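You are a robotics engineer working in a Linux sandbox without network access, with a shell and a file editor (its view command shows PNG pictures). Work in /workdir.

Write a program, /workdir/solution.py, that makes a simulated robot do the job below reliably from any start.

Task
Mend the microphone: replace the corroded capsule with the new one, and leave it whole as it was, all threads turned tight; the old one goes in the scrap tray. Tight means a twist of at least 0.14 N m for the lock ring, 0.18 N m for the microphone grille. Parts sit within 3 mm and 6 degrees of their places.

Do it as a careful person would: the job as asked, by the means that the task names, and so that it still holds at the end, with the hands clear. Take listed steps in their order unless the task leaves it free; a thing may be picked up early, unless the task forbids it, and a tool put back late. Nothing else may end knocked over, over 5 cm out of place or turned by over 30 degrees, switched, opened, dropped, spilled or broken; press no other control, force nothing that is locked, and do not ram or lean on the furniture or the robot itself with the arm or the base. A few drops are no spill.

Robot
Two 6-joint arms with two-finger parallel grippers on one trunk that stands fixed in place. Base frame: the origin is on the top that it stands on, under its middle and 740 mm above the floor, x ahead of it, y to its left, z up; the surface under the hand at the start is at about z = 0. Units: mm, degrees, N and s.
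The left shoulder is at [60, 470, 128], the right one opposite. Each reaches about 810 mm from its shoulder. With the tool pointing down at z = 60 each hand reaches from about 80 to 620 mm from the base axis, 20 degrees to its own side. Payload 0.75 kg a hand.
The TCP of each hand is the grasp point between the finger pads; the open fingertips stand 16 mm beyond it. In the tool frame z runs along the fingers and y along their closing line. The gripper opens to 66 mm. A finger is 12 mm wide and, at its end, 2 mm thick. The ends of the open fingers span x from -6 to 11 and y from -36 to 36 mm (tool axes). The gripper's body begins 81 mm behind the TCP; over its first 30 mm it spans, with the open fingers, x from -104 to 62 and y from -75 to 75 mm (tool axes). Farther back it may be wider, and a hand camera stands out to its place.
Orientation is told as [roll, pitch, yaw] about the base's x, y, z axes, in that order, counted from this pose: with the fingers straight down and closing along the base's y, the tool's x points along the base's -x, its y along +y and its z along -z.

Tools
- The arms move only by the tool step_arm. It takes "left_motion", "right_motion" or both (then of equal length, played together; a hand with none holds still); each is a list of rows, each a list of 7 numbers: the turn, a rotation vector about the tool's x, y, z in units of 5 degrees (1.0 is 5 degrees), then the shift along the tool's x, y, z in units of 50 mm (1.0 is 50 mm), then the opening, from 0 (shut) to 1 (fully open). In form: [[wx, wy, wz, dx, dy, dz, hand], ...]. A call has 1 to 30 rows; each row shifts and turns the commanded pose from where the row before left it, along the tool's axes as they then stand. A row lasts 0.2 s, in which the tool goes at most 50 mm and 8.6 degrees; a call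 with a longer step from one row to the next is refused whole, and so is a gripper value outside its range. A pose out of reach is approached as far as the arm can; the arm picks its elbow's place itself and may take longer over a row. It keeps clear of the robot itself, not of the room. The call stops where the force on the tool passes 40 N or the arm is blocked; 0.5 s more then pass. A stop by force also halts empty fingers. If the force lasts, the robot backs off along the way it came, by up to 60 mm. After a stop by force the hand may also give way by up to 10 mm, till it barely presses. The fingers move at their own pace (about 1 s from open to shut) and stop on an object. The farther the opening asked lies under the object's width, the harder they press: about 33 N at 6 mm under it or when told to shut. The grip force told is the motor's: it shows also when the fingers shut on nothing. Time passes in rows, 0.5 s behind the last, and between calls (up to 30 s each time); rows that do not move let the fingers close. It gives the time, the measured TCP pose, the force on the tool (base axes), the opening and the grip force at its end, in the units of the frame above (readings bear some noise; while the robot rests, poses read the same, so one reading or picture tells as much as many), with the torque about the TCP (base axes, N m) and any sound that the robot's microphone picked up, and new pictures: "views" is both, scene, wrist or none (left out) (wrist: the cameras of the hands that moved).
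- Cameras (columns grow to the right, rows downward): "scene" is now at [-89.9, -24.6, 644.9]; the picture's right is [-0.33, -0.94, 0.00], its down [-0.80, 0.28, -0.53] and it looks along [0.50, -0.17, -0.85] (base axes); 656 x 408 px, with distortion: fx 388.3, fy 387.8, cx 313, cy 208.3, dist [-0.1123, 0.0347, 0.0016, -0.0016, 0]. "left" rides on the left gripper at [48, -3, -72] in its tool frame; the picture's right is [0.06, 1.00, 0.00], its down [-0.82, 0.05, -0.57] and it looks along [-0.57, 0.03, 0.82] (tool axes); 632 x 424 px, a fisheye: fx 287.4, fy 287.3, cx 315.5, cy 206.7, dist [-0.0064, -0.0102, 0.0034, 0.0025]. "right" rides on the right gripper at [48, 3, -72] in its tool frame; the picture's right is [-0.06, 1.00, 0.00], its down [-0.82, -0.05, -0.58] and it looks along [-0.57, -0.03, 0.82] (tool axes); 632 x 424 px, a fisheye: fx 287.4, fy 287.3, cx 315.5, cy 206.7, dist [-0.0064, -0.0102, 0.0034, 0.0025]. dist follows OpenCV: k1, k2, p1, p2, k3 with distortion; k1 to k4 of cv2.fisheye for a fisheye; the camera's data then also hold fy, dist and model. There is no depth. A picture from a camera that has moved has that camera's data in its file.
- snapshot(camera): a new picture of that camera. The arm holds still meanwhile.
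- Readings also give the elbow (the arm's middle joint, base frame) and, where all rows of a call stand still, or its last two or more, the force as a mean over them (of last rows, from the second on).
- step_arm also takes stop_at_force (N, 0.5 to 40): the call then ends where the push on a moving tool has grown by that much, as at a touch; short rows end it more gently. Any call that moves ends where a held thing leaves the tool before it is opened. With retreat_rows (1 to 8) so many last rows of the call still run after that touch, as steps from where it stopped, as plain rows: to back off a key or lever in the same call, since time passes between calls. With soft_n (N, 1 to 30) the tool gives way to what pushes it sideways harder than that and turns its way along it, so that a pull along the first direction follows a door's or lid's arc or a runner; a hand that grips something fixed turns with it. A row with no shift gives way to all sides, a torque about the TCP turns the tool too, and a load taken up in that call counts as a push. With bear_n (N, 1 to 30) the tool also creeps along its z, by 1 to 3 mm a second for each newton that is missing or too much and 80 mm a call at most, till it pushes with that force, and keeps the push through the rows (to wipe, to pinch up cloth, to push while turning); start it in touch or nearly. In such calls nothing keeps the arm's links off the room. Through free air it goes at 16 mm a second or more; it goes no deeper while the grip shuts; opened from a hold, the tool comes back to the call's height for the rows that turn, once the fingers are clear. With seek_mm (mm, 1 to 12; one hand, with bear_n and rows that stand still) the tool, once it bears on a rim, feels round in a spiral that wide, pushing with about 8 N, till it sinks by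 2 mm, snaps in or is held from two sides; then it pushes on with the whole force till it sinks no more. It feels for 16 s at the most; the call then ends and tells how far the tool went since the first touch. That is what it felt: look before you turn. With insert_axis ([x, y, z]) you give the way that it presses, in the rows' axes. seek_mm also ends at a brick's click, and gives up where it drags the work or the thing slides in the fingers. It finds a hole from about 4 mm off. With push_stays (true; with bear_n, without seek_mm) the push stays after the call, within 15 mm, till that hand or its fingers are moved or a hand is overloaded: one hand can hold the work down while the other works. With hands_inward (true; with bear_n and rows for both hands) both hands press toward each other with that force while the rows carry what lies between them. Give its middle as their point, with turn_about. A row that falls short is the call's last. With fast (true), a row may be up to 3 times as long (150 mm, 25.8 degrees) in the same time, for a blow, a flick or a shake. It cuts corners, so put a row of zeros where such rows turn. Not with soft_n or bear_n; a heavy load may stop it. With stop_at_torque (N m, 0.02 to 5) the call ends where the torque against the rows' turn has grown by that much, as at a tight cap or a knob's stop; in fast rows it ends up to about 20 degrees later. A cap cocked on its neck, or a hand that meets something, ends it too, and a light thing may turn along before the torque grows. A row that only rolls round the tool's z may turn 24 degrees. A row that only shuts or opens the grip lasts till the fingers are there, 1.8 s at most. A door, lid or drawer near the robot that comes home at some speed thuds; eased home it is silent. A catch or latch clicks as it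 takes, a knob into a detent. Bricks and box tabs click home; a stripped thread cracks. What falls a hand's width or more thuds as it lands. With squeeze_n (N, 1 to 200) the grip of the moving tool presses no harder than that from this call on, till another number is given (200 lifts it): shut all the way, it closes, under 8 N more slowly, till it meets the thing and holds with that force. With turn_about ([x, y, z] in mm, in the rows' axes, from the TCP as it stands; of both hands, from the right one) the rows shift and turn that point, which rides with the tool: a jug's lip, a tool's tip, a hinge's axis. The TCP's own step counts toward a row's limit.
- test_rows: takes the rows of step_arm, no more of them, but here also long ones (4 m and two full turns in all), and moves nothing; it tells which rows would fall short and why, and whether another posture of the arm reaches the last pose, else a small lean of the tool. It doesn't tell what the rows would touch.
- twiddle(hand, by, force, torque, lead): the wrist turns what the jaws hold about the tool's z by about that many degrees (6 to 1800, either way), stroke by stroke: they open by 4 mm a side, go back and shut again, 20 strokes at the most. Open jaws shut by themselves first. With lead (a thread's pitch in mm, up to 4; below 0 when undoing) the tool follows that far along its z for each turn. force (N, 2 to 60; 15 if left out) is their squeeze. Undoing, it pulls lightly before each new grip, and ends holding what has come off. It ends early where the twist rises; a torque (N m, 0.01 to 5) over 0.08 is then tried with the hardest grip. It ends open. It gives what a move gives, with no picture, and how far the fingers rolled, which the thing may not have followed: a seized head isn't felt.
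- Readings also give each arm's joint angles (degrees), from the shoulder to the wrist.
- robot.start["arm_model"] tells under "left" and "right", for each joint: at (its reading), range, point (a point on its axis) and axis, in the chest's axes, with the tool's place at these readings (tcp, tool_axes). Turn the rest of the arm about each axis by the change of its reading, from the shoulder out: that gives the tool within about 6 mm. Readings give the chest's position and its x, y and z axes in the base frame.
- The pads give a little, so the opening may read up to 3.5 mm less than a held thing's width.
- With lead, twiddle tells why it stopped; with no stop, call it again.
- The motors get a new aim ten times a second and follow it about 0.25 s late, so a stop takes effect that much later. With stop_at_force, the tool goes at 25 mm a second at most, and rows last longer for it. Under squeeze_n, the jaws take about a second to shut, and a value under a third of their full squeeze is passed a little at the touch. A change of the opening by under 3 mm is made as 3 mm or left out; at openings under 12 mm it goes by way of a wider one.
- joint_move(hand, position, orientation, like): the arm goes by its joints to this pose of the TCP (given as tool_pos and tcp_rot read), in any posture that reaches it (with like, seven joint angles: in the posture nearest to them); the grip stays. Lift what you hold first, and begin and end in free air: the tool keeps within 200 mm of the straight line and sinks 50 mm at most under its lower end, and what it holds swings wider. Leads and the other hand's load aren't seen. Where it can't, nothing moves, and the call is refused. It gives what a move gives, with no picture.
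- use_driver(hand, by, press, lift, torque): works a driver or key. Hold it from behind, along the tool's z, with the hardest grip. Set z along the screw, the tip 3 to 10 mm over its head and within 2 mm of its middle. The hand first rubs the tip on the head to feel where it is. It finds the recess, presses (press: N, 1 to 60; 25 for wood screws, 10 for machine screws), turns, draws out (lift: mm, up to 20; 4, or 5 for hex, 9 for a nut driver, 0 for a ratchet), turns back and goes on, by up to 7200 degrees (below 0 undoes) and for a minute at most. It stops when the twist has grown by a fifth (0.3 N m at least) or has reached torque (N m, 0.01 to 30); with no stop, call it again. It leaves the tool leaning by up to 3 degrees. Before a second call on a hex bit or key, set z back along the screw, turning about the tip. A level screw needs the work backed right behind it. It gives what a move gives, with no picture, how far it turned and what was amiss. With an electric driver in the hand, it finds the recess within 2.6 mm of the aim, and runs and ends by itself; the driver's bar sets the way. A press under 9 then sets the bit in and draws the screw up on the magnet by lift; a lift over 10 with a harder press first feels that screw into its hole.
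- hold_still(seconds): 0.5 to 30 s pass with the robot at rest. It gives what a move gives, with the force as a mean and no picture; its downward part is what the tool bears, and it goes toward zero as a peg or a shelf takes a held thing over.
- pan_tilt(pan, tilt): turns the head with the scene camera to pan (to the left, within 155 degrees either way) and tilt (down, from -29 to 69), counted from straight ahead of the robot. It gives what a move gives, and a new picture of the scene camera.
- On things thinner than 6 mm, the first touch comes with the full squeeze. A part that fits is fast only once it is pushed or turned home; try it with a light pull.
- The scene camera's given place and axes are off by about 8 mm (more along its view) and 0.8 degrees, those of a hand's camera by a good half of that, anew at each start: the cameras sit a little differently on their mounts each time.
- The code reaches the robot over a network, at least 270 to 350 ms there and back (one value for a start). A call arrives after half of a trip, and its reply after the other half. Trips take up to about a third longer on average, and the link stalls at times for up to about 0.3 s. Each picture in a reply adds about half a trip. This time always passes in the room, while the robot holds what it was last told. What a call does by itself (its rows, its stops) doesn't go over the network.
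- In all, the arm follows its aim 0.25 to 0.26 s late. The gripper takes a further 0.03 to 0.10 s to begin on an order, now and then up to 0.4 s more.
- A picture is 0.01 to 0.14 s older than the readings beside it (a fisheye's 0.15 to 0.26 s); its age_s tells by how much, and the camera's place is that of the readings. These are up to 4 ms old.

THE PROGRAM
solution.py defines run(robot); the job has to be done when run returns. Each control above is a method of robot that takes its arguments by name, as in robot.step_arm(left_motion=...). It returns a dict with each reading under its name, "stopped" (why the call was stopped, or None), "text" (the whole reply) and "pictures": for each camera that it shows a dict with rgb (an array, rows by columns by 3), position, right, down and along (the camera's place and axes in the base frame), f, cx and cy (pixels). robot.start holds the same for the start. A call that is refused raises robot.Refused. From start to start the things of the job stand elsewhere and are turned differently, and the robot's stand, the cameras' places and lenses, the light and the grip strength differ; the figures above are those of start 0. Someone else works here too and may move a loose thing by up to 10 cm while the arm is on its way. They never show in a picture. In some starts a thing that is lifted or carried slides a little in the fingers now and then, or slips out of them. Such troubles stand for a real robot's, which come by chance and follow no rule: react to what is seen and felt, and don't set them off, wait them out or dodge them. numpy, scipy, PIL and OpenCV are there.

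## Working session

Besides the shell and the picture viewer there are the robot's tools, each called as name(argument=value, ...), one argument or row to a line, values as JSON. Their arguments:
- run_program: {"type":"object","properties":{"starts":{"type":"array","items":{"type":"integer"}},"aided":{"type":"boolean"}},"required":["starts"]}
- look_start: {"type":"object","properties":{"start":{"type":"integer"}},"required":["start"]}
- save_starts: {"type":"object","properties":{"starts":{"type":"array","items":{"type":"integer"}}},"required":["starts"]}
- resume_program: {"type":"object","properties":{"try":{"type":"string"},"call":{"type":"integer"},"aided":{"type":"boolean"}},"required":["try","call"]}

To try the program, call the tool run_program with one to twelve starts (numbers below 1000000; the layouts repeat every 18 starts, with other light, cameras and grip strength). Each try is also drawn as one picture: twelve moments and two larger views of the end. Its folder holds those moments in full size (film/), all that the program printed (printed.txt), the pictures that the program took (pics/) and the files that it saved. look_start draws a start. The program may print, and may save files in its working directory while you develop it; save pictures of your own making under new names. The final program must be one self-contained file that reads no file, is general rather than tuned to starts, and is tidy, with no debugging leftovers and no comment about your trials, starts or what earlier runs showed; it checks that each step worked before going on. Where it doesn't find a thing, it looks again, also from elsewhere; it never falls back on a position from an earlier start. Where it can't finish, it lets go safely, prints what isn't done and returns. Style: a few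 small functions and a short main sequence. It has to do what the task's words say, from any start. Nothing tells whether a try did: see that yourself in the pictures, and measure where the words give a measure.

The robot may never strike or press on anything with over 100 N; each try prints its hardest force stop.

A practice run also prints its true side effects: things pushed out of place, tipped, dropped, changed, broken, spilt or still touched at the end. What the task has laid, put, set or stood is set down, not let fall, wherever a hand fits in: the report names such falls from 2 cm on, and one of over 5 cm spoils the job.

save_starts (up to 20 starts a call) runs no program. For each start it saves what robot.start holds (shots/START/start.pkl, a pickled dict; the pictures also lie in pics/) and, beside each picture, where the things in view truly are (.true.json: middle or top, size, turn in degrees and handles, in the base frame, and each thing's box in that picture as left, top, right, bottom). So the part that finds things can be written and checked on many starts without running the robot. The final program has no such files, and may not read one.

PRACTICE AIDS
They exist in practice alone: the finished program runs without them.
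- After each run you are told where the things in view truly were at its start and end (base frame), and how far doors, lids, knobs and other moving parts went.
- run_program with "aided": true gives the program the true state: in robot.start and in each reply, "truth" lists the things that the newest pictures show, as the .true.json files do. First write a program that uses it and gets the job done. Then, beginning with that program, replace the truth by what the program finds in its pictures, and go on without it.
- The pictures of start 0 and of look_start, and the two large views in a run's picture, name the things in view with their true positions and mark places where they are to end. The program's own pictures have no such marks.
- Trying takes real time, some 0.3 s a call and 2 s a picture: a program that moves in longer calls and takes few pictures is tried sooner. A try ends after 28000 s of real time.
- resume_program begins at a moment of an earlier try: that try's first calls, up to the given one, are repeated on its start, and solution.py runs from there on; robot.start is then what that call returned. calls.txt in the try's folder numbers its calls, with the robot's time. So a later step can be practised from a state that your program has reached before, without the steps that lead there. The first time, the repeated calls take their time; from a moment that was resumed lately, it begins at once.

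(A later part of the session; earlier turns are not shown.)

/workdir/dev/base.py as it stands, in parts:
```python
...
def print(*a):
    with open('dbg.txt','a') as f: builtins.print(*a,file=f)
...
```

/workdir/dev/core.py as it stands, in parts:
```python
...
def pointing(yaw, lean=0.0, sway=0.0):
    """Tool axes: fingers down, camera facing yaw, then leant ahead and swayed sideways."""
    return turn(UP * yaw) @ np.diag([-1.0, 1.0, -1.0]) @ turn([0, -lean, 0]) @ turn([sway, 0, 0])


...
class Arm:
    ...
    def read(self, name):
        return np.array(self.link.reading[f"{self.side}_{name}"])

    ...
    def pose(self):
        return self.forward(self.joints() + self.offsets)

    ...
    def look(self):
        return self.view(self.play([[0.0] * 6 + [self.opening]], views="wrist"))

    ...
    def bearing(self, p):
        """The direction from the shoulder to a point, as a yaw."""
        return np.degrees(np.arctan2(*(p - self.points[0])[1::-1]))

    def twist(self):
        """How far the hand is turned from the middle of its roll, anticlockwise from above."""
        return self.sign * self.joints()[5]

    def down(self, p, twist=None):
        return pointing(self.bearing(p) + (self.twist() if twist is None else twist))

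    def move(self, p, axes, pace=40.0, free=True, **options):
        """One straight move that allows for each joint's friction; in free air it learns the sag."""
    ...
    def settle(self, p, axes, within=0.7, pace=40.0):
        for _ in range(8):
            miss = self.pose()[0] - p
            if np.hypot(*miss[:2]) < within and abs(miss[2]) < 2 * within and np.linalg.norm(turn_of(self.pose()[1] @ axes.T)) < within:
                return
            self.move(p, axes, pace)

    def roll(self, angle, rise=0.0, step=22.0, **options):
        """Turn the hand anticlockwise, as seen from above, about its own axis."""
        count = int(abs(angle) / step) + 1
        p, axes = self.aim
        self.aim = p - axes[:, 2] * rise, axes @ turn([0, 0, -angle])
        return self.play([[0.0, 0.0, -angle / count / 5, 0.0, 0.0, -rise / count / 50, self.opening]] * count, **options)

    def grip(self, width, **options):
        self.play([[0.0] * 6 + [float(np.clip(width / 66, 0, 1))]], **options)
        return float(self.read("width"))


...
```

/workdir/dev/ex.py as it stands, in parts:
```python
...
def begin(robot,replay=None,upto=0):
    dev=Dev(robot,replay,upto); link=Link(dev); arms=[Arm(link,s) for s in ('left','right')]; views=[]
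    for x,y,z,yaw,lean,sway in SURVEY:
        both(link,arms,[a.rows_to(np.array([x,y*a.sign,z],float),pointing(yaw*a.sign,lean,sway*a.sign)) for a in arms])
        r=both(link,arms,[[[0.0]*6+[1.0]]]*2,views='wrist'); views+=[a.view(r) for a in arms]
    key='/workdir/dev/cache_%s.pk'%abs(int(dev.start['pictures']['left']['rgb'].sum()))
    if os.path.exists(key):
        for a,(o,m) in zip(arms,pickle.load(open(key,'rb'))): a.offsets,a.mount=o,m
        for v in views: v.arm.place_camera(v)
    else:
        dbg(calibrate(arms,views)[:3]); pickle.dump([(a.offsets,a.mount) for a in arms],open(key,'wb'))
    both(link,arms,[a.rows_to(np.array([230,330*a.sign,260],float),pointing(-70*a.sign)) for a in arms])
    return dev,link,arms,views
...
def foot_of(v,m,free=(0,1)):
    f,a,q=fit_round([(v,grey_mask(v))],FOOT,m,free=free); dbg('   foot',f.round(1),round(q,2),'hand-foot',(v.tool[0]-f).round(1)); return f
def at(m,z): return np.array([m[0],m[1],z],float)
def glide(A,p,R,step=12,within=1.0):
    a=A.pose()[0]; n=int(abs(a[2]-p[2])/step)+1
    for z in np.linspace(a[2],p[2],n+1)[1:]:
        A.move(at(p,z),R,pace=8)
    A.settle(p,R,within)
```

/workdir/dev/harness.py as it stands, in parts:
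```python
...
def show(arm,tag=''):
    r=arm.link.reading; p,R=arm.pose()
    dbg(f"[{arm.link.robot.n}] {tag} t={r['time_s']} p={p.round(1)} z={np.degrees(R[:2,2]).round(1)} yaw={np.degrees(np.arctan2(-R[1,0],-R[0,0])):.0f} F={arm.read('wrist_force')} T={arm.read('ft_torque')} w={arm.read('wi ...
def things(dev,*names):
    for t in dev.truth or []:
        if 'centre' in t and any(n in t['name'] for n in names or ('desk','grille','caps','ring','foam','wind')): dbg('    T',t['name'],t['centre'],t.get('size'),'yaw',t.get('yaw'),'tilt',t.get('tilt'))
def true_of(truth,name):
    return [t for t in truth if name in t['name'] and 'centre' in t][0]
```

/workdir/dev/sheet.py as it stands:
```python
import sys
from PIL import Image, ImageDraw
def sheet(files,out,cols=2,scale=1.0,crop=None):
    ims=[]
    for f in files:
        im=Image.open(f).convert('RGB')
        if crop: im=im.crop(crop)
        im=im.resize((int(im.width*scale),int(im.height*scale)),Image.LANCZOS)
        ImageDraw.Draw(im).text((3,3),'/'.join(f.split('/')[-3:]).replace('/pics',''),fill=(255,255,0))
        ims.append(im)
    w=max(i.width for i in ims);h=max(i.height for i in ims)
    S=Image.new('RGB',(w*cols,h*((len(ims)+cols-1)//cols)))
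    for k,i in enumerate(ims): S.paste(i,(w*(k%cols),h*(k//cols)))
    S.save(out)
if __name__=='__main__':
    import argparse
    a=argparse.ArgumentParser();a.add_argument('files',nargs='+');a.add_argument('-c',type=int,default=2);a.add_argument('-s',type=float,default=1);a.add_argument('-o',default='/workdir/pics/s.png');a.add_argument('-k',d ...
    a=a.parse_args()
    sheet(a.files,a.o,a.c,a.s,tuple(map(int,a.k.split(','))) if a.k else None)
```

View /workdir/pics/s.png

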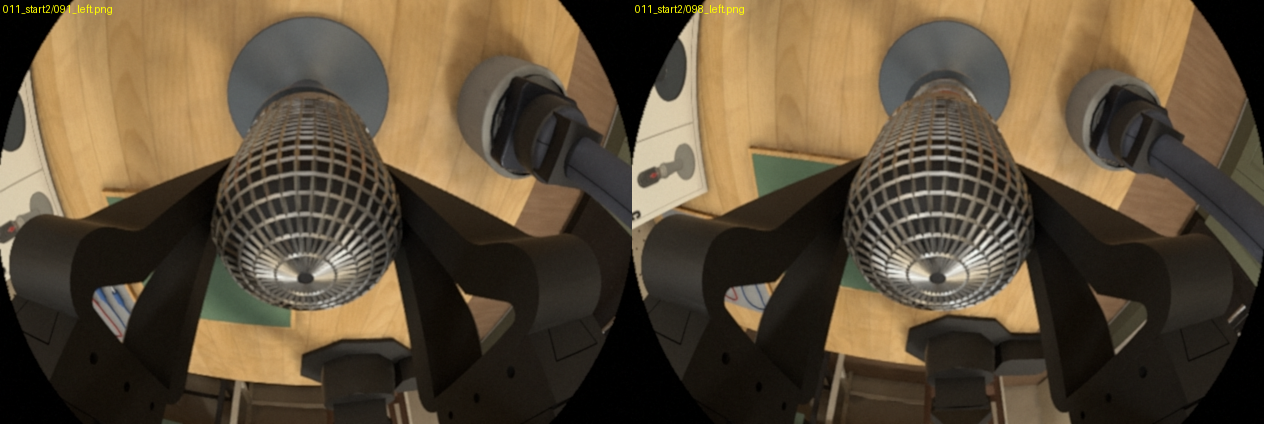

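```bash
cd /workdir; python3 - <<'E'
s=open('/workdir/dev/core.py').read()
s=s.replace("return pointing(self.bearing(p) + (self.twist() if twist is None else twist))","return pointing(self.bearing(p) + (self.twist() if twist is None else twist) + self.sign * self.offsets[5])")
open('/workdir/dev/core.py','w').write(s)
E
cat >> dev/ex.py <<'E'
def strokes(dev,A,m,z,n,width,force=20,angle=330,pitch=1.5,names=('desk','grille','ring','corr')):
    for i in range(n):
        A.roll(-np.sign(angle)*165-A.twist()); m=foot_of(A.look(),m)
        A.settle(at(m,z+pitch*angle/360*i),A.down(m),.6); show(A,'set')
        A.grip(0,squeeze_n=force); 
        A.roll(angle,pitch*angle/360,step=15); show(A,'turned'); m=foot_of(A.look(),m); things(dev,*names)
        if i<n-1: A.grip(width)
    return m
def lift(A,m,z):
    R=A.down(m); a=A.pose()[0][2]
    for h in np.linspace(a,z,int((z-a)/12)+2)[1:]: A.move(at(m,h),R,pace=5)
    show(A,'lifted')
def put(A,s,z,width=66,safe=205):
    A.roll(-A.twist()); s=at(s,safe); A.move(s,A.down(s,0)); A.move(at(s,z+25),A.down(s,0)); A.look()
    glide(A,at(s,z),A.down(s,0)); show(A,'put'); A.grip(width); A.look(); A.move(at(s,z+70),A.down(s,0),pace=15); A.look(); things(A.link.robot); A.move(s,A.down(s,0))
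def side_look(B,m,z=150):
    yaw=B.bearing(m)+180; R=pointing(yaw,-25); p=at(m,z+30)+pointing(yaw)[:,0]*-110
    B.roll(160-B.twist()) if 0 else None
E
cat > solution.py <<'E'
import sys; sys.path.insert(0,'/workdir/dev')
from ex import *
def run(robot):
    dev,link,(L,R),views=begin(robot)
    m=np.array(true_of(dev.start['truth'],'desk')['centre'])*[1,1,0]
    A=L
    m=foot_of(views[0],m)
    A.settle(at(m,205),A.down(m,0),2); m=foot_of(A.look(),m)
    glide(A,at(m,134),A.down(m,0))
    m=strokes(dev,A,m,134,4,66,names=('grille',)); lift(A,m,205)
    put(A,(70,170),35)
    A.settle(at(m,200),A.down(m,0),1); m=foot_of(A.look(),m)
    glide(A,at(m,150),A.down(m,0)); A.look(); A.grip(0,squeeze_n=3); show(A,'foam'); A.look()
    lift(A,m,190); A.look(); things(dev)
    put(A,(110,290),25)
    A.settle(at(m,190),A.down(m,0),1); m=foot_of(A.look(),m); A.grip(52)
    glide(A,at(m,130),A.down(m,0)); A.look()
    m=strokes(dev,A,m,130,3,52,names=('desk','ring','corr'))
    A.move(at(m,139),A.down(m),pace=3,free=False); show(A,'pull'); A.look(); things(dev)
E
```

```text
(no output)
```

run_program(
  starts=[2],
  aided=true,
)

```text
start 2: the program ran to its end; ended at 270 s after 155 calls; force stops 0; side effects: mic ring is still touched; picture: runs/012_start2/film.png
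truly, at the start (base frame, mm): desk microphone middle [176.0, 15.0, 60.0], turned -108.0 degrees; new capsule middle [225.0, 170.0, 29.0], turned -90.0 degrees; microphone grille middle [176.0, 15.0, 134.0], turned -108.0 degrees; scrap tray top [229.0, -184.0, 4.0], turned -71.0 degrees; scrap tray middle [229.0, -184.0, 15.0], turned -71.0 degrees; microphone board middle [285.0, 220.0, 11.0], turned -90.0 degrees; microphone leaflet middle [571.0, -28.0, 133.0], turned -95.0 degrees; blue plug middle [449.0, 296.0, 15.0], turned 49.0 degrees; blue plug middle [487.0, 296.0, 15.0], turned 42.0 degrees; red plug middle [521.0, 296.0, 15.0], turned 42.0 degrees; teal t-shirt middle [522.0, -352.0, 44.0], its own corners (two of the hem, then the upper outer ends) [[428.0, -360.0, 4.0], [532.0, -334.0, 2.0], [441.0, -481.0, 12.0], [453.0, -293.0, 1.0]], the middle of its top edge [632.0, -384.0, 4.0], 12% lying open; red plug middle [559.0, 296.0, 15.0], turned 76.0 degrees; blue patch lead middle [468.0, 393.0, 11.0]
truly, at the end (base frame, mm): desk microphone middle [172.0, 19.0, 63.0], turned -110.0 degrees; new capsule middle [225.0, 170.0, 29.0], turned -90.0 degrees; foam sock middle [110.0, 291.0, 15.0], turned -106.0 degrees; lock ring middle [173.0, 21.0, 124.0], turned 112.0 degrees; microphone grille middle [71.0, 173.0, 34.0], turned -46.0 degrees; corroded capsule middle [173.0, 21.0, 130.0], turned -111.0 degrees; scrap tray top [229.0, -184.0, 4.0], turned -71.0 degrees; scrap tray middle [229.0, -184.0, 15.0], turned -71.0 degrees; microphone board middle [285.0, 220.0, 11.0], turned -90.0 degrees; teal t-shirt middle [522.0, -352.0, 44.0], its own corners (two of the hem, then the upper outer ends) [[428.0, -360.0, 4.0], [532.0, -334.0, 2.0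], [441.0, -481.0, 12.0], [453.0, -293.0, 1.0]], the middle of its top edge [632.0, -384.0, 4.0], 12% lying open; microphone leaflet middle [571.0, -28.0, 133.0], turned -95.0 degrees; blue plug middle [449.0, 296.0, 15.0], turned 49.0 degrees; blue plug middle [487.0, 296.0, 15.0], turned 42.0 degrees
```

```bash
cd /workdir; for d in $(ls -d runs/012*); do cat $d/dbg.txt | grep -v '   foot' | tail -n +13; done; ls runs/012_start2/pics | grep png | tail -24
```

```text
[74] lifted t=135.2 p=[173.   13.5 204.4] z=[ 0.  -0.2] yaw=88 F=[-1.5  4.  -3.6] T=[-0.18  0.03  0.  ] w=49.7 g=18.4  
[81] put t=146.2 p=[ 70.4 169.6  36.3] z=[-0.2 -0.1] yaw=-90 F=[0.  0.6 4.9] T=[ 0.19 -0.15 -0.03] w=49.7 g=18.8  
    T desk microphone [175.0, 15.0, 60.0] [124.0, 124.0, 120.0] yaw -108.0 tilt 0
    T new capsule [225.0, 170.0, 29.0] [26.0, 26.0, 36.0] yaw -90.0 tilt 0
    T foam sock [175.0, 15.0, 141.0] [36.0, 36.0, 30.0] yaw -108.0 tilt 0
    T lock ring [175.0, 15.0, 119.0] [38.0, 38.0, 15.0] yaw -108.0 tilt 0
    T microphone grille [71.0, 173.0, 34.0] [52.0, 52.0, 68.0] yaw -46.0 tilt 0
[102] foam t=176.6 p=[174.6  14.  151.5] z=[-0.1  0.1] yaw=-78 F=[-0.7  6.2 -0.3] T=[-0.14 -0.03  0.01] w=34.3 g=3.0  
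[107] lifted t=183.7 p=[174.4  13.4 189.2] z=[-0.1  0.1] yaw=-78 F=[-0.1 -0.3 -2.7] T=[-0.01  0.01 -0.02] w=34.3 g=2.5  
    T desk microphone [175.0, 15.0, 60.0] [124.0, 124.0, 120.0] yaw -108.0 tilt 0
    T new capsule [225.0, 170.0, 29.0] [26.0, 26.0, 36.0] yaw -90.0 tilt 0
    T foam sock [176.0, 15.0, 179.0] [36.0, 36.0, 30.0] yaw -108.0 tilt 0
    T lock ring [175.0, 15.0, 119.0] [38.0, 38.0, 15.0] yaw -108.0 tilt 0
    T microphone grille [71.0, 173.0, 34.0] [52.0, 52.0, 68.0] yaw -46.0 tilt 0
    T corroded capsule [176.0, 15.0, 127.0] [26.0, 26.0, 36.0] yaw -108.0 tilt 0
[115] put t=195.4 p=[109.7 289.9  25.2] z=[-0.1  0.2] yaw=-76 F=[-1.7  0.1  5.7] T=[ 0.16 -0.01 -0.05] w=34.3 g=2.7  
    T desk microphone [175.0, 15.0, 60.0] [124.0, 124.0, 120.0] yaw -108.0 tilt 0
    T new capsule [225.0, 170.0, 29.0] [26.0, 26.0, 36.0] yaw -90.0 tilt 0
    T foam sock [110.0, 291.0, 15.0] [36.0, 36.0, 30.0] yaw -106.0 tilt 0
    T lock ring [175.0, 15.0, 119.0] [38.0, 38.0, 15.0] yaw -108.0 tilt 0
    T microphone grille [71.0, 173.0, 34.0] [52.0, 52.0, 68.0] yaw -46.0 tilt 0
    T corroded capsule [176.0, 15.0, 127.0] [26.0, 26.0, 36.0] yaw -108.0 tilt 0
[136] set t=225.2 p=[173.7  12.9 129.8] z=[ 0. -0.] yaw=117 F=[ 0.7 -3.6 -1.6] T=[0.12 0.04 0.02] w=51.0 g=0.1  
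[138] turned t=232.7 p=[173.   12.8 131.8] z=[ 0.3 -0. ] yaw=87 F=[ 0.6 -0.2 -8.5] T=[ 0.18  0.02 -0.05] w=35.1 g=18.5  
    T desk microphone [174.0, 16.0, 60.0] [124.0, 124.0, 120.0] yaw -108.0 tilt 0
    T lock ring [174.0, 16.0, 120.0] [38.0, 38.0, 15.0] yaw -161.0 tilt 0
    T corroded capsule [175.0, 16.0, 127.0] [26.0, 26.0, 36.0] yaw -108.0 tilt 0
[144] set t=242.6 p=[172.6  12.8 132. ] z=[ 0.2 -0.2] yaw=117 F=[ 1.6 -3.6  2.2] T=[ 0.18  0.   -0.02] w=52.1 g=0.1  
[146] turned t=249.8 p=[172.6  11.5 133.3] z=[ 0.2 -0.8] yaw=86 F=[ 2.5 -5.7 -1.9] T=[-0.12  0.02 -0.03] w=35.1 g=17.2  
    T desk microphone [174.0, 16.0, 61.0] [124.0, 124.0, 120.0] yaw -108.0 tilt 1
    T lock ring [174.0, 17.0, 121.0] [38.0, 38.0, 15.0] yaw 157.0 tilt 1
    T corroded capsule [175.0, 17.0, 128.0] [26.0, 26.0, 36.0] yaw -108.0 tilt 1
[150] set t=257.8 p=[171.7  13.6 133.2] z=[ 0. -0.] yaw=118 F=[ 1.3  0.1 -0.3] T=[-0.13 -0.07  0.02] w=52.1 g=0.1  
[152] turned t=265.1 p=[172.3  12.  134.9] z=[ 0.2 -0.4] yaw=87 F=[ 1.7 -1.4 -0.3] T=[-0.28 -0.04 -0.08] w=35.1 g=18.2  
    T desk microphone [174.0, 17.0, 61.0] [124.0, 124.0, 120.0] yaw -108.0 tilt 1
    T lock ring [173.0, 17.0, 122.0] [38.0, 38.0, 15.0] yaw 112.0 tilt 1
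    T corroded capsule [173.0, 17.0, 128.0] [26.0, 26.0, 36.0] yaw -110.0 tilt 1
[154] pull t=268.2 p=[171.2  15.5 136.7] z=[-0.   0.7] yaw=87 F=[ -0.9   3.  -11.6] T=[-0.23 -0.23 -0.07] w=35.1 g=18.4  
    T desk microphone [172.0, 18.0, 63.0] [124.0, 124.0, 120.0] yaw -110.0 tilt 2
    T new capsule [225.0, 170.0, 29.0] [26.0, 26.0, 36.0] yaw -90.0 tilt 0
    T foam sock [110.0, 291.0, 15.0] [36.0, 36.0, 30.0] yaw -106.0 tilt 0
    T lock ring [173.0, 21.0, 124.0] [38.0, 38.0, 15.0] yaw 112.0 tilt 2
    T microphone grille [71.0, 173.0, 34.0] [52.0, 52.0, 68.0] yaw -46.0 tilt 0
    T corroded capsule [173.0, 21.0, 130.0] [26.0, 26.0, 36.0] yaw -111.0 tilt 2
059_left.png
063_left.png
070_left.png
074_left.png
087_left.png
099_left.png
104_left.png
107_left.png
116_left.png
125_left.png
128_left.png
133_left.png
138_left.png
144_left.png
146_left.png
150_left.png
159_left.png
162_left.png
169_left.png
172_left.png
178_left.png
181_left.png
185_left.png
187_left.png
```

```bash
cd /workdir/runs/012_start2/pics; python3 ../../../dev/sheet.py 099_left.png 107_left.png 116_left.png 125_left.png 128_left.png 133_left.png 146_left.png 150_left.png 159_left.png 162_left.png 185_left.png 187_left.png -c 4 -k 140,0,500,330
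```

```text
(no output)
```

View /workdir/pics/s.png

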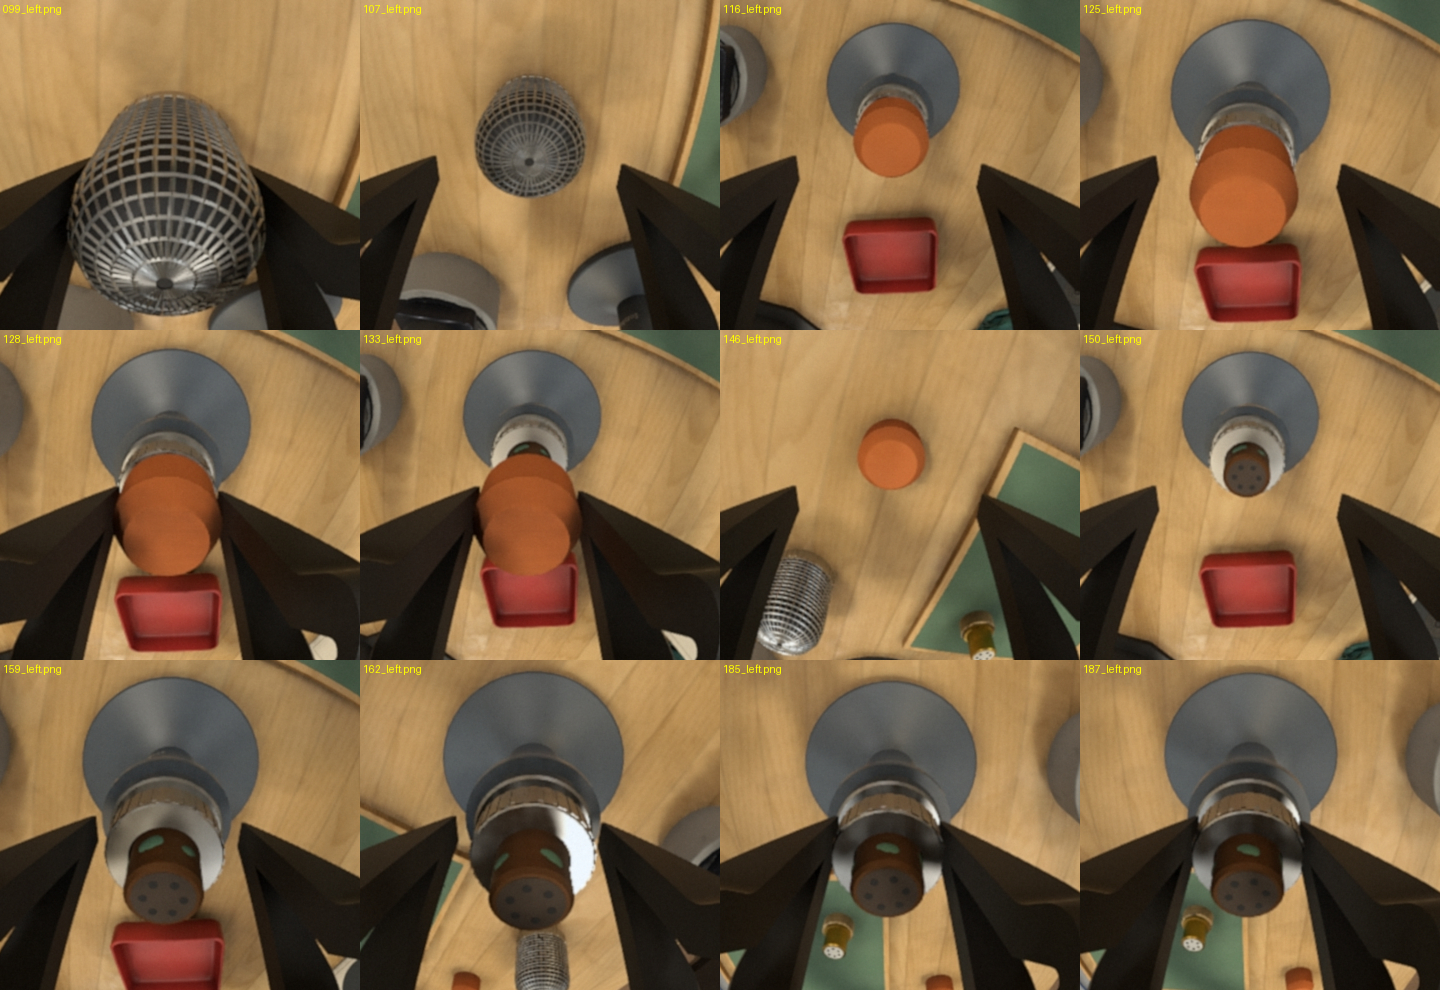

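```bash
cd /workdir; python3 - <<'E'
s=open('solution.py').read()
s=s.replace("begin(robot)","begin(robot,'012_start2',152)")
s=s[:s.index("    A.move(at(m,139)")]+'''    dbg('-----')
    for i in range(4):
        A.grip(52); z=132.5+i*.5
        m=strokes(dev,A,m,z,1,52,angle=165,pitch=1,names=('desk','ring','corr'))
        A.move(at(m,z+8),A.down(m),pace=3,free=False); show(A,'pull'); A.look(); things(dev,'desk','ring','corr')
        if true_of(dev.truth,'ring')['centre'][2]-true_of(dev.truth,'desk')['centre'][2]>65: break
        A.move(at(m,z),A.down(m),pace=3,free=False)
    lift(A,m,172); A.look(); things(dev)
    put(A,(290,260),9+19,52)
    A.settle(at(m,190),A.down(m,0),1); m=foot_of(A.look(),m); A.grip(40)
    glide(A,at(m,146),A.down(m,0)); A.look(); A.grip(0,squeeze_n=20); show(A,'capsule'); A.look()
    for z in (148,151,154,158,162,170):
        A.move(at(m,z),A.down(m),pace=2,free=False); show(A,'pull'); A.look(); things(dev,'desk','corr')
'''
open('solution.py','w').write(s)
E
```

```text
(no output)
```

resume_program(
  try="012_start2",
  call=152,
  aided=true,
)

```text
start 2: the program ran to its end; ended at 347 s after 56 calls; force stops 0; side effects: mic old is still touched; picture: runs/013_start2/film.png
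truly, at the start (base frame, mm): desk microphone middle [176.0, 15.0, 60.0], turned -108.0 degrees; new capsule middle [225.0, 170.0, 29.0], turned -90.0 degrees; microphone grille middle [176.0, 15.0, 134.0], turned -108.0 degrees; scrap tray top [229.0, -184.0, 4.0], turned -71.0 degrees; scrap tray middle [229.0, -184.0, 15.0], turned -71.0 degrees; microphone board middle [285.0, 220.0, 11.0], turned -90.0 degrees; microphone leaflet middle [571.0, -28.0, 133.0], turned -95.0 degrees; blue plug middle [449.0, 296.0, 15.0], turned 49.0 degrees; blue plug middle [487.0, 296.0, 15.0], turned 42.0 degrees; red plug middle [521.0, 296.0, 15.0], turned 42.0 degrees; teal t-shirt middle [522.0, -352.0, 44.0], its own corners (two of the hem, then the upper outer ends) [[428.0, -360.0, 4.0], [532.0, -334.0, 2.0], [441.0, -481.0, 12.0], [453.0, -293.0, 1.0]], the middle of its top edge [632.0, -384.0, 4.0], 12% lying open; red plug middle [559.0, 296.0, 15.0], turned 76.0 degrees; blue patch lead middle [468.0, 393.0, 11.0]
truly, at the end (base frame, mm): desk microphone middle [174.0, 16.0, 60.0], turned -109.0 degrees; new capsule middle [225.0, 170.0, 29.0], turned -90.0 degrees; foam sock middle [110.0, 291.0, 15.0], turned -106.0 degrees; lock ring middle [290.0, 262.0, 16.0], turned -50.0 degrees; microphone grille middle [71.0, 173.0, 34.0], turned -46.0 degrees; corroded capsule middle [174.0, 17.0, 148.0], turned -109.0 degrees; scrap tray top [229.0, -184.0, 4.0], turned -71.0 degrees; scrap tray middle [229.0, -184.0, 15.0], turned -71.0 degrees; microphone board middle [285.0, 220.0, 11.0], turned -90.0 degrees; teal t-shirt middle [522.0, -352.0, 44.0], its own corners (two of the hem, then the upper outer ends) [[428.0, -360.0, 4.0], [532.0, -334.0, 2.0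], [441.0, -481.0, 12.0], [453.0, -293.0, 1.0]], the middle of its top edge [632.0, -384.0, 4.0], 12% lying open; microphone leaflet middle [571.0, -28.0, 133.0], turned -95.0 degrees; blue plug middle [449.0, 296.0, 15.0], turned 49.0 degrees; blue plug middle [487.0, 296.0, 15.0], turned 42.0 degrees
```

```bash
cd /workdir; for d in $(ls -d runs/013*); do cat $d/dbg.txt | grep -v '   foot' | sed -n '/-----/,$p'; done; ls runs/013_start2/pics | grep png | tr '\n' ' '
```

```text
-----
[160] set t=278.1 p=[171.6  13.5 133.1] z=[ 0.1 -0.1] yaw=117 F=[ 0.4 -1.8  1.8] T=[0.14 0.02 0.  ] w=52.1 g=0.0  
[162] turned t=283.2 p=[172.1  13.4 132.9] z=[ 0.1 -0.2] yaw=-78 F=[ 1.9 -3.   5.8] T=[ 0.07 -0.01 -0.05] w=37.5 g=17.9  
    T desk microphone [174.0, 16.0, 60.0] [124.0, 124.0, 120.0] yaw -109.0 tilt 0
    T lock ring [173.0, 15.0, 122.0] [38.0, 38.0, 15.0] yaw -84.0 tilt 0
    T corroded capsule [173.0, 16.0, 127.0] [26.0, 26.0, 36.0] yaw -107.0 tilt 0
[164] pull t=286.3 p=[172.6  14.5 138.6] z=[-0.1  0.2] yaw=-78 F=[-1.3  3.8 -1.8] T=[-0.13 -0.09  0.02] w=37.5 g=18.1  
    T desk microphone [174.0, 16.0, 60.0] [124.0, 124.0, 120.0] yaw -109.0 tilt 0
    T lock ring [174.0, 16.0, 128.0] [38.0, 38.0, 15.0] yaw -84.0 tilt 0
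    T corroded capsule [173.0, 16.0, 127.0] [26.0, 26.0, 36.0] yaw -107.0 tilt 0
[168] lifted t=292.2 p=[173.3  13.1 170.1] z=[-0.1  0.1] yaw=-78 F=[ 0.7  0.  -4.4] T=[-0.11 -0.08 -0.02] w=37.5 g=17.6  
    T desk microphone [174.0, 16.0, 60.0] [124.0, 124.0, 120.0] yaw -109.0 tilt 0
    T new capsule [225.0, 170.0, 29.0] [26.0, 26.0, 36.0] yaw -90.0 tilt 0
    T lock ring [175.0, 15.0, 160.0] [38.0, 38.0, 15.0] yaw -84.0 tilt 0
    T microphone grille [71.0, 173.0, 34.0] [52.0, 52.0, 68.0] yaw -46.0 tilt 0
    T corroded capsule [174.0, 16.0, 127.0] [26.0, 26.0, 36.0] yaw -107.0 tilt 0
[176] put t=303.6 p=[289.5 259.8  28.7] z=[-0.   0.1] yaw=-44 F=[-0.3  0.9  9.5] T=[0.11 0.08 0.02] w=37.5 g=18.0  
    T desk microphone [174.0, 16.0, 60.0] [124.0, 124.0, 120.0] yaw -109.0 tilt 0
    T new capsule [225.0, 170.0, 29.0] [26.0, 26.0, 36.0] yaw -90.0 tilt 0
    T foam sock [110.0, 291.0, 15.0] [36.0, 36.0, 30.0] yaw -106.0 tilt 0
    T lock ring [290.0, 262.0, 16.0] [38.0, 38.0, 15.0] yaw -50.0 tilt 0
    T microphone grille [71.0, 173.0, 34.0] [52.0, 52.0, 68.0] yaw -46.0 tilt 0
[195] capsule t=329.8 p=[172.9  13.6 146.5] z=[-0.1 -0.1] yaw=-78 F=[ 0.2 -1.8  2.1] T=[ 0.11 -0.06  0.  ] w=20.8 g=18.8  
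[197] pull t=332.4 p=[172.9  13.9 146.6] z=[-0. -0.] yaw=-78 F=[ 0.8 -2.2  0.7] T=[0.13 0.12 0.03] w=20.8 g=19.2  
    T desk microphone [174.0, 16.0, 60.0] [124.0, 124.0, 120.0] yaw -109.0 tilt 0
    T corroded capsule [174.0, 16.0, 127.0] [26.0, 26.0, 36.0] yaw -109.0 tilt 1
[199] pull t=335.0 p=[172.8  14.2 148.2] z=[0.  0.1] yaw=-78 F=[-0.4  2.7 -3.4] T=[-0.18  0.01 -0.01] w=20.8 g=19.0  
    T desk microphone [174.0, 16.0, 60.0] [124.0, 124.0, 120.0] yaw -109.0 tilt 0
    T corroded capsule [174.0, 16.0, 129.0] [26.0, 26.0, 36.0] yaw -109.0 tilt 1
[201] pull t=337.5 p=[172.8  14.2 150.4] z=[0.  0.1] yaw=-78 F=[ 0.1  1.5 -4.3] T=[-0.25 -0.02  0.  ] w=20.8 g=19.2  
    T desk microphone [174.0, 16.0, 60.0] [124.0, 124.0, 120.0] yaw -109.0 tilt 0
    T corroded capsule [174.0, 16.0, 131.0] [26.0, 26.0, 36.0] yaw -109.0 tilt 1
[203] pull t=340.1 p=[172.8  13.8 154. ] z=[-0.   0.2] yaw=-78 F=[ 0.2 -1.1 -4.5] T=[-0.29 -0.04  0.06] w=20.8 g=19.0  
    T desk microphone [174.0, 16.0, 60.0] [124.0, 124.0, 120.0] yaw -109.0 tilt 0
    T corroded capsule [174.0, 16.0, 135.0] [26.0, 26.0, 36.0] yaw -109.0 tilt 1
[205] pull t=342.8 p=[172.5  14.5 159.6] z=[-0.1  0.4] yaw=-78 F=[-0.8  2.8 -3.1] T=[-0.15  0.01  0.04] w=20.8 g=19.2  
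    T desk microphone [174.0, 16.0, 60.0] [124.0, 124.0, 120.0] yaw -109.0 tilt 0
    T corroded capsule [174.0, 17.0, 141.0] [26.0, 26.0, 36.0] yaw -109.0 tilt 1
[207] pull t=345.6 p=[172.5  14.6 166.3] z=[-0.1  0.6] yaw=-78 F=[-1.7  4.  -4.6] T=[-0.15  0.    0.04] w=20.8 g=18.6  
    T desk microphone [174.0, 16.0, 60.0] [124.0, 124.0, 120.0] yaw -109.0 tilt 0
    T corroded capsule [174.0, 17.0, 147.0] [26.0, 26.0, 36.0] yaw -109.0 tilt 1
186_left.png 189_left.png 197_left.png 199_left.png 203_left.png 208_left.png 213_left.png 215_left.png 221_left.png 230_left.png 233_left.png 235_left.png 237_left.png 239_left.png 241_left.png 243_left.png 245_left.png 
```

```bash
cd /workdir/runs/013_start2/pics; python3 ../../../dev/sheet.py 203_left.png 208_left.png 213_left.png 215_left.png 221_left.png 230_left.png 233_left.png 245_left.png -c 4 -k 190,0,450,280 -s 1.5
```

```text
(no output)
```

View /workdir/pics/s.png

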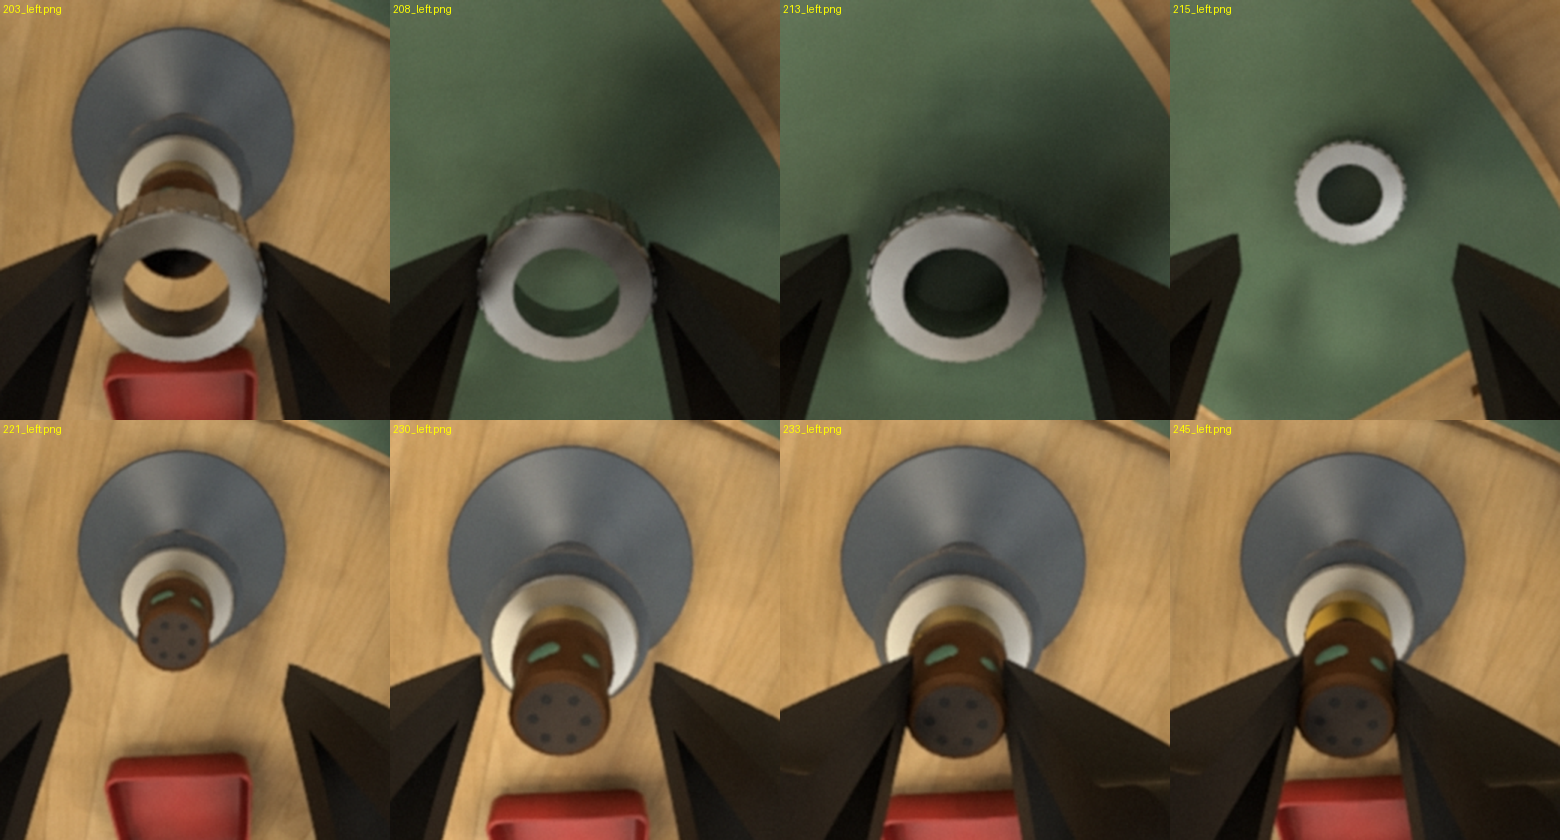

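```bash
cd /workdir; head -3 runs/013_start2/calls.txt | cut -c1-200; tail -2 runs/013_start2/calls.txt | cut -c1-200; wc -l runs/013_start2/calls.txt; python3 - <<'E'
s=open('solution.py').read()
s=s.replace("begin(robot,'012_start2',152)","begin(robot,'013_start2',207)")
s+='''    dbg('=====')
    lift(A,m,190); A.look()
    put(A,(100,90),37.5,45)
    A.settle(at(m,190),A.down(m,0),1); m=foot_of(A.look(),m)
    A.move(at(m,150),A.down(m,0)); A.look(); A.move(at(m,165)+A.down(m,0)[:,0]*-40,A.down(m,0)); A.look(); A.move(at(m,190),A.down(m,0))
    c=np.array([224,168.5,0])
    A.move(at(c,190),A.down(c,0)); A.move(at(c,90),A.down(c,0)); A.look(); glide(A,at(c,48),A.down(c,0)); A.look(); A.grip(0,squeeze_n=20); show(A,'new'); A.look()
    lift(A,c,90); A.look(); things(dev,'new')
    A.move(at(c,190),A.down(c,0)); A.settle(at(m,185),A.down(m,0)); A.look()
    R.move(at(m,200)+[0,-170,0],pointing(90,-50)); R.look()
    R.move(at(m,170)+[0,-110,0],pointing(90,-50)); R.look(); things(dev)
'''
s=s.replace("pointing(90,-50)","pointing(90,50)")
open('solution.py','w').write(s)
E
python3 - <<'E'
import sys; sys.path.insert(0,'/workdir/dev')
from core import *
print(pointing(90,50).round(2)); print(pointing(0,0))
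E
```

```text
1 3.2 s step_arm
2 4.2 s step_arm
3 7.2 s step_arm
207 345.6 s step_arm
208 346.7 s step_arm
208 runs/013_start2/calls.txt
[[-0.   -1.    0.  ]
 [-0.64  0.    0.77]
 [-0.77  0.   -0.64]]
[[-1.  0.  0.]
 [ 0.  1.  0.]
 [ 0.  0. -1.]]
```

```bash
cd /workdir; sed -i "s/'013_start2',207/'013_start2',208/" solution.py
```

```text
(no output)
```

resume_program(
  try="013_start2",
  call=208,
  aided=true,
)

```text
start 2: the program ran to its end; ended at 418 s after 52 calls; force stops 0; side effects: mic capsule is still touched; picture: runs/014_start2/film.png
truly, at the start (base frame, mm): desk microphone middle [176.0, 15.0, 60.0], turned -108.0 degrees; new capsule middle [225.0, 170.0, 29.0], turned -90.0 degrees; microphone grille middle [176.0, 15.0, 134.0], turned -108.0 degrees; scrap tray top [229.0, -184.0, 4.0], turned -71.0 degrees; scrap tray middle [229.0, -184.0, 15.0], turned -71.0 degrees; microphone board middle [285.0, 220.0, 11.0], turned -90.0 degrees; microphone leaflet middle [571.0, -28.0, 133.0], turned -95.0 degrees; blue plug middle [449.0, 296.0, 15.0], turned 49.0 degrees; blue plug middle [487.0, 296.0, 15.0], turned 42.0 degrees; red plug middle [521.0, 296.0, 15.0], turned 42.0 degrees; teal t-shirt middle [522.0, -352.0, 44.0], its own corners (two of the hem, then the upper outer ends) [[428.0, -360.0, 4.0], [532.0, -334.0, 2.0], [441.0, -481.0, 12.0], [453.0, -293.0, 1.0]], the middle of its top edge [632.0, -384.0, 4.0], 12% lying open; red plug middle [559.0, 296.0, 15.0], turned 76.0 degrees; blue patch lead middle [468.0, 393.0, 11.0]
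truly, at the end (base frame, mm): desk microphone middle [174.0, 16.0, 60.0], turned -109.0 degrees; new capsule middle [175.0, 16.0, 167.0], turned -104.0 degrees; foam sock middle [110.0, 291.0, 15.0], turned -106.0 degrees; lock ring middle [289.0, 262.0, 16.0], turned -50.0 degrees; microphone grille middle [71.0, 173.0, 34.0], turned -46.0 degrees; corroded capsule middle [100.0, 92.0, 18.0], turned -118.0 degrees; scrap tray top [229.0, -184.0, 4.0], turned -71.0 degrees; scrap tray middle [229.0, -184.0, 15.0], turned -71.0 degrees; microphone board middle [285.0, 220.0, 11.0], turned -90.0 degrees; microphone leaflet middle [571.0, -28.0, 133.0], turned -95.0 degrees; blue plug middle [449.0, 296.0, 15.0], turned 49.0 degrees
```

```bash
cd /workdir; for d in $(ls -d runs/014*); do cat $d/dbg.txt | sed -n '/=====/,$p'; done; ls runs/014_start2/pics | grep png | tr '\n' ' '; cd runs/014_start2/pics;  python3 ../../../dev/sheet.py $(ls *.png | tail -12) -c 4 -k 170,0,470,300 -s 1.3
```

```text
=====
[210] lifted t=350.8 p=[172.3  13.5 187.4] z=[-0.2  0.3] yaw=-78 F=[-0.7  2.9 -3.7] T=[-0.14 -0.1   0.03] w=20.8 g=18.7  
[218] put t=361.2 p=[99.6 90.4 38.4] z=[ 0.1 -0.2] yaw=-86 F=[ 1.  -0.9  8. ] T=[0.22 0.06 0.  ] w=20.5 g=19.6  
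    T desk microphone [174.0, 16.0, 60.0] [124.0, 124.0, 120.0] yaw -109.0 tilt 0
    T new capsule [225.0, 170.0, 29.0] [26.0, 26.0, 36.0] yaw -90.0 tilt 0
    T foam sock [110.0, 291.0, 15.0] [36.0, 36.0, 30.0] yaw -106.0 tilt 0
    T lock ring [290.0, 262.0, 16.0] [38.0, 38.0, 15.0] yaw -50.0 tilt 0
    T microphone grille [71.0, 173.0, 34.0] [52.0, 52.0, 68.0] yaw -46.0 tilt 0
    T corroded capsule [100.0, 92.0, 18.0] [26.0, 26.0, 36.0] yaw -118.0 tilt 0
   foot [173.2  14.3   0. ] 0.89 hand-foot [  1.   -0.4 191.3]
[242] new t=394.2 p=[224.  168.   47.9] z=[0.  0.1] yaw=-64 F=[-0.1 -0.6 -0.2] T=[-0.12 -0.18 -0.06] w=20.8 g=18.4  
[247] lifted t=401.2 p=[224.6 167.7  91.3] z=[-0.1 -0.1] yaw=-64 F=[-0.6  0.6 -5.3] T=[-0.09 -0.16 -0.03] w=20.8 g=18.9  
    T new capsule [226.0, 169.0, 74.0] [26.0, 26.0, 36.0] yaw -90.0 tilt 0
    T desk microphone [174.0, 16.0, 60.0] [124.0, 124.0, 120.0] yaw -109.0 tilt 0
    T new capsule [175.0, 16.0, 167.0] [26.0, 26.0, 36.0] yaw -104.0 tilt 0
    T foam sock [110.0, 291.0, 15.0] [36.0, 36.0, 30.0] yaw -106.0 tilt 0
    T lock ring [289.0, 262.0, 16.0] [38.0, 38.0, 15.0] yaw -50.0 tilt 0
    T microphone grille [71.0, 173.0, 34.0] [52.0, 52.0, 68.0] yaw -46.0 tilt 0
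    T corroded capsule [100.0, 92.0, 18.0] [26.0, 26.0, 36.0] yaw -118.0 tilt 0
247_left.png 250_left.png 254_left.png 260_left.png 262_left.png 266_left.png 268_left.png 270_left.png 275_left.png 282_left.png 284_left.png 290_left.png 298_left.png 300_right.png 302_right.png 
```

View /workdir/pics/s.png

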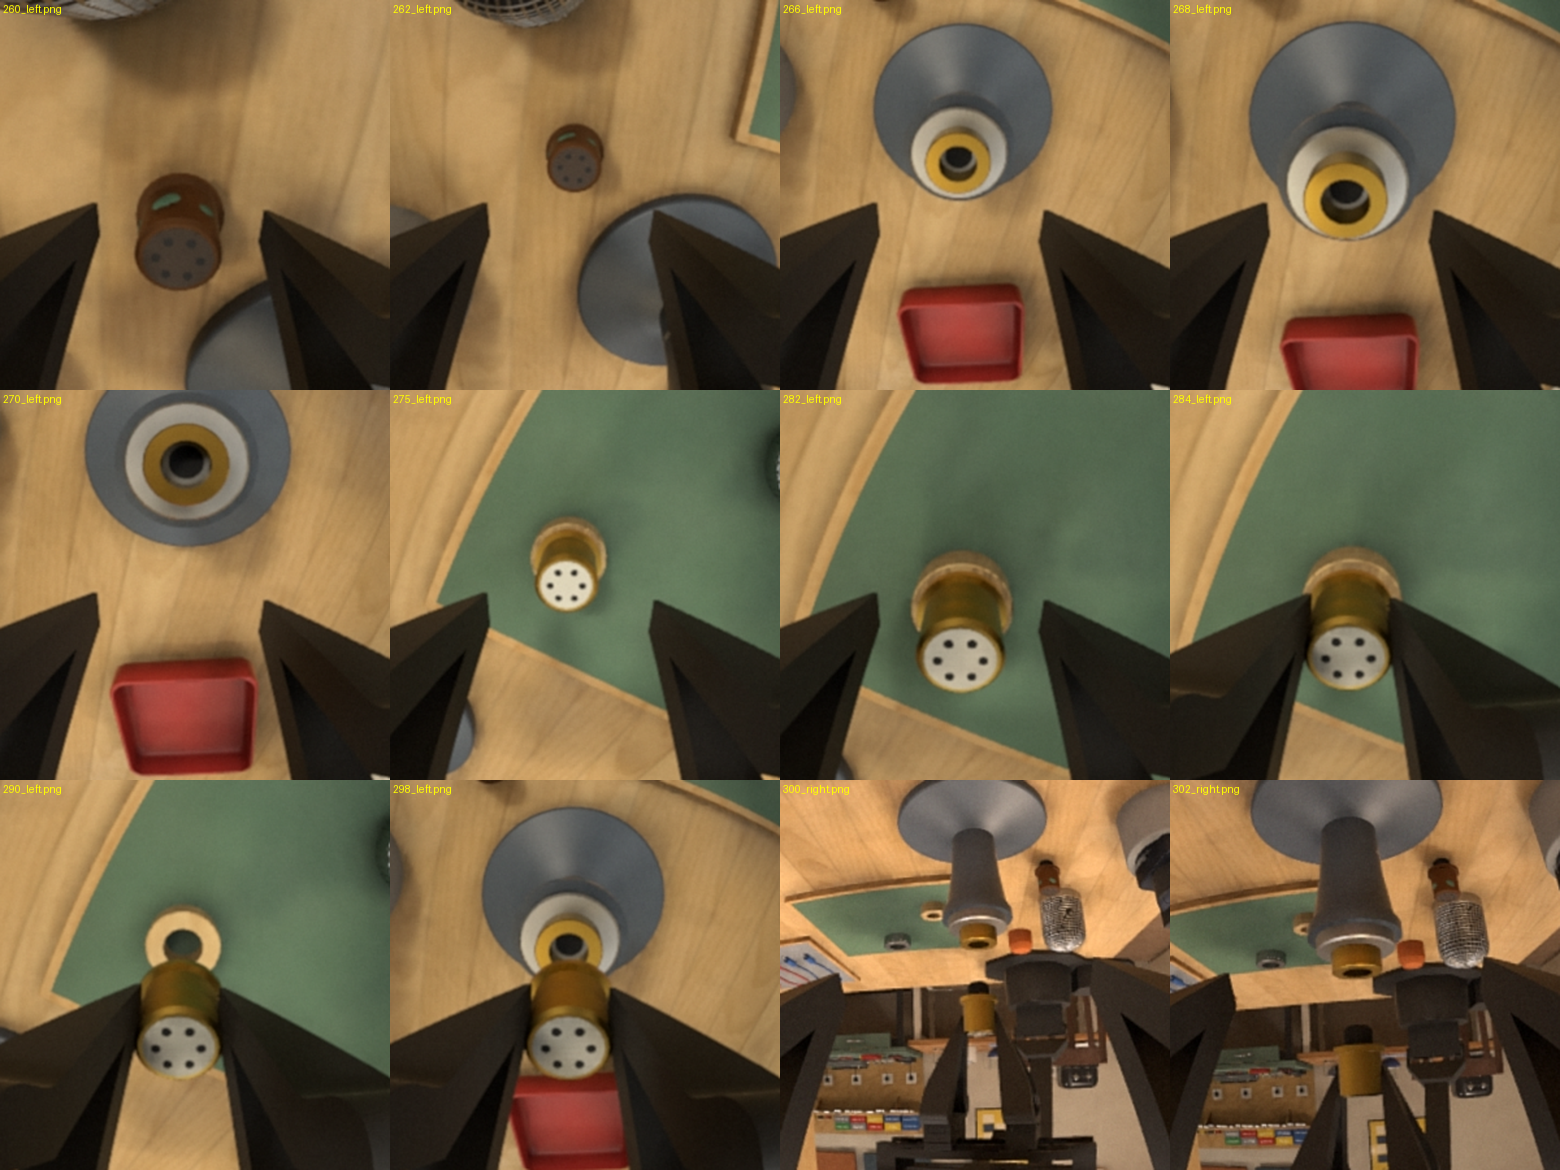

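```bash
cd /workdir; cat >> dev/ex.py <<'E'
def pick(A,s,z,width,force,safe=205):
    s=at(s,safe); A.move(s,A.down(s,0)); A.grip(width); A.move(at(s,z+45),A.down(s,0)); A.look(); glide(A,at(s,z),A.down(s,0),within=.7); A.look(); A.grip(0,squeeze_n=force); show(A,'picked'); A.move(at(s,z+60),A.down(s,0)); A.look(); A.move(s,A.down(s,0))
def lower(dev,A,m,zs,names):
    R=A.down(m)
    for z in zs:
        A.move(at(m,z),R,pace=3,free=False); show(A,'lower')
    A.look(); things(dev,*names)
E
python3 - <<'E'
s=open('solution.py').read()
s=s.replace("begin(robot,'013_start2',208)","begin(robot,'014_start2',260)")
s+='''    dbg('+++++')
    R.move(np.array([230,-330,260.]),pointing(70))
    m=foot_of(A.look(),m)
    glide(A,at(m,160),A.down(m),within=.5); show(A,'over')
    lower(dev,A,m,(154,149,145,143),('desk','new'))
    A.grip(40); A.look(); things(dev,'desk','new'); lift(A,m,190); m=foot_of(A.look(),m); things(dev,'desk','new')
    pick(A,(289,260),27,56,20)
    A.settle(at(m,180),A.down(m,0),1); A.roll(160-A.twist()); m=foot_of(A.look(),m); things(dev,'desk','new','ring')
    glide(A,at(m,166),A.down(m),within=.5); show(A,'over')
    lower(dev,A,m,(158,150,144,138,134,131),('desk','new','ring'))
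    for i in range(5):
        r=A.roll(-320,-.9,step=10,stop_at_torque=.2); show(A,'turned'); m=foot_of(A.look(),m); things(dev,'desk','new','ring')
        if r['stopped']: break
        A.grip(52); A.roll(160-A.twist()); A.settle(at(m,131.5-.9*i),A.down(m),.6); A.grip(0,squeeze_n=25)
'''
open('solution.py','w').write(s)
E
wc -l runs/014_start2/calls.txt
```

```text
260 runs/014_start2/calls.txt
```

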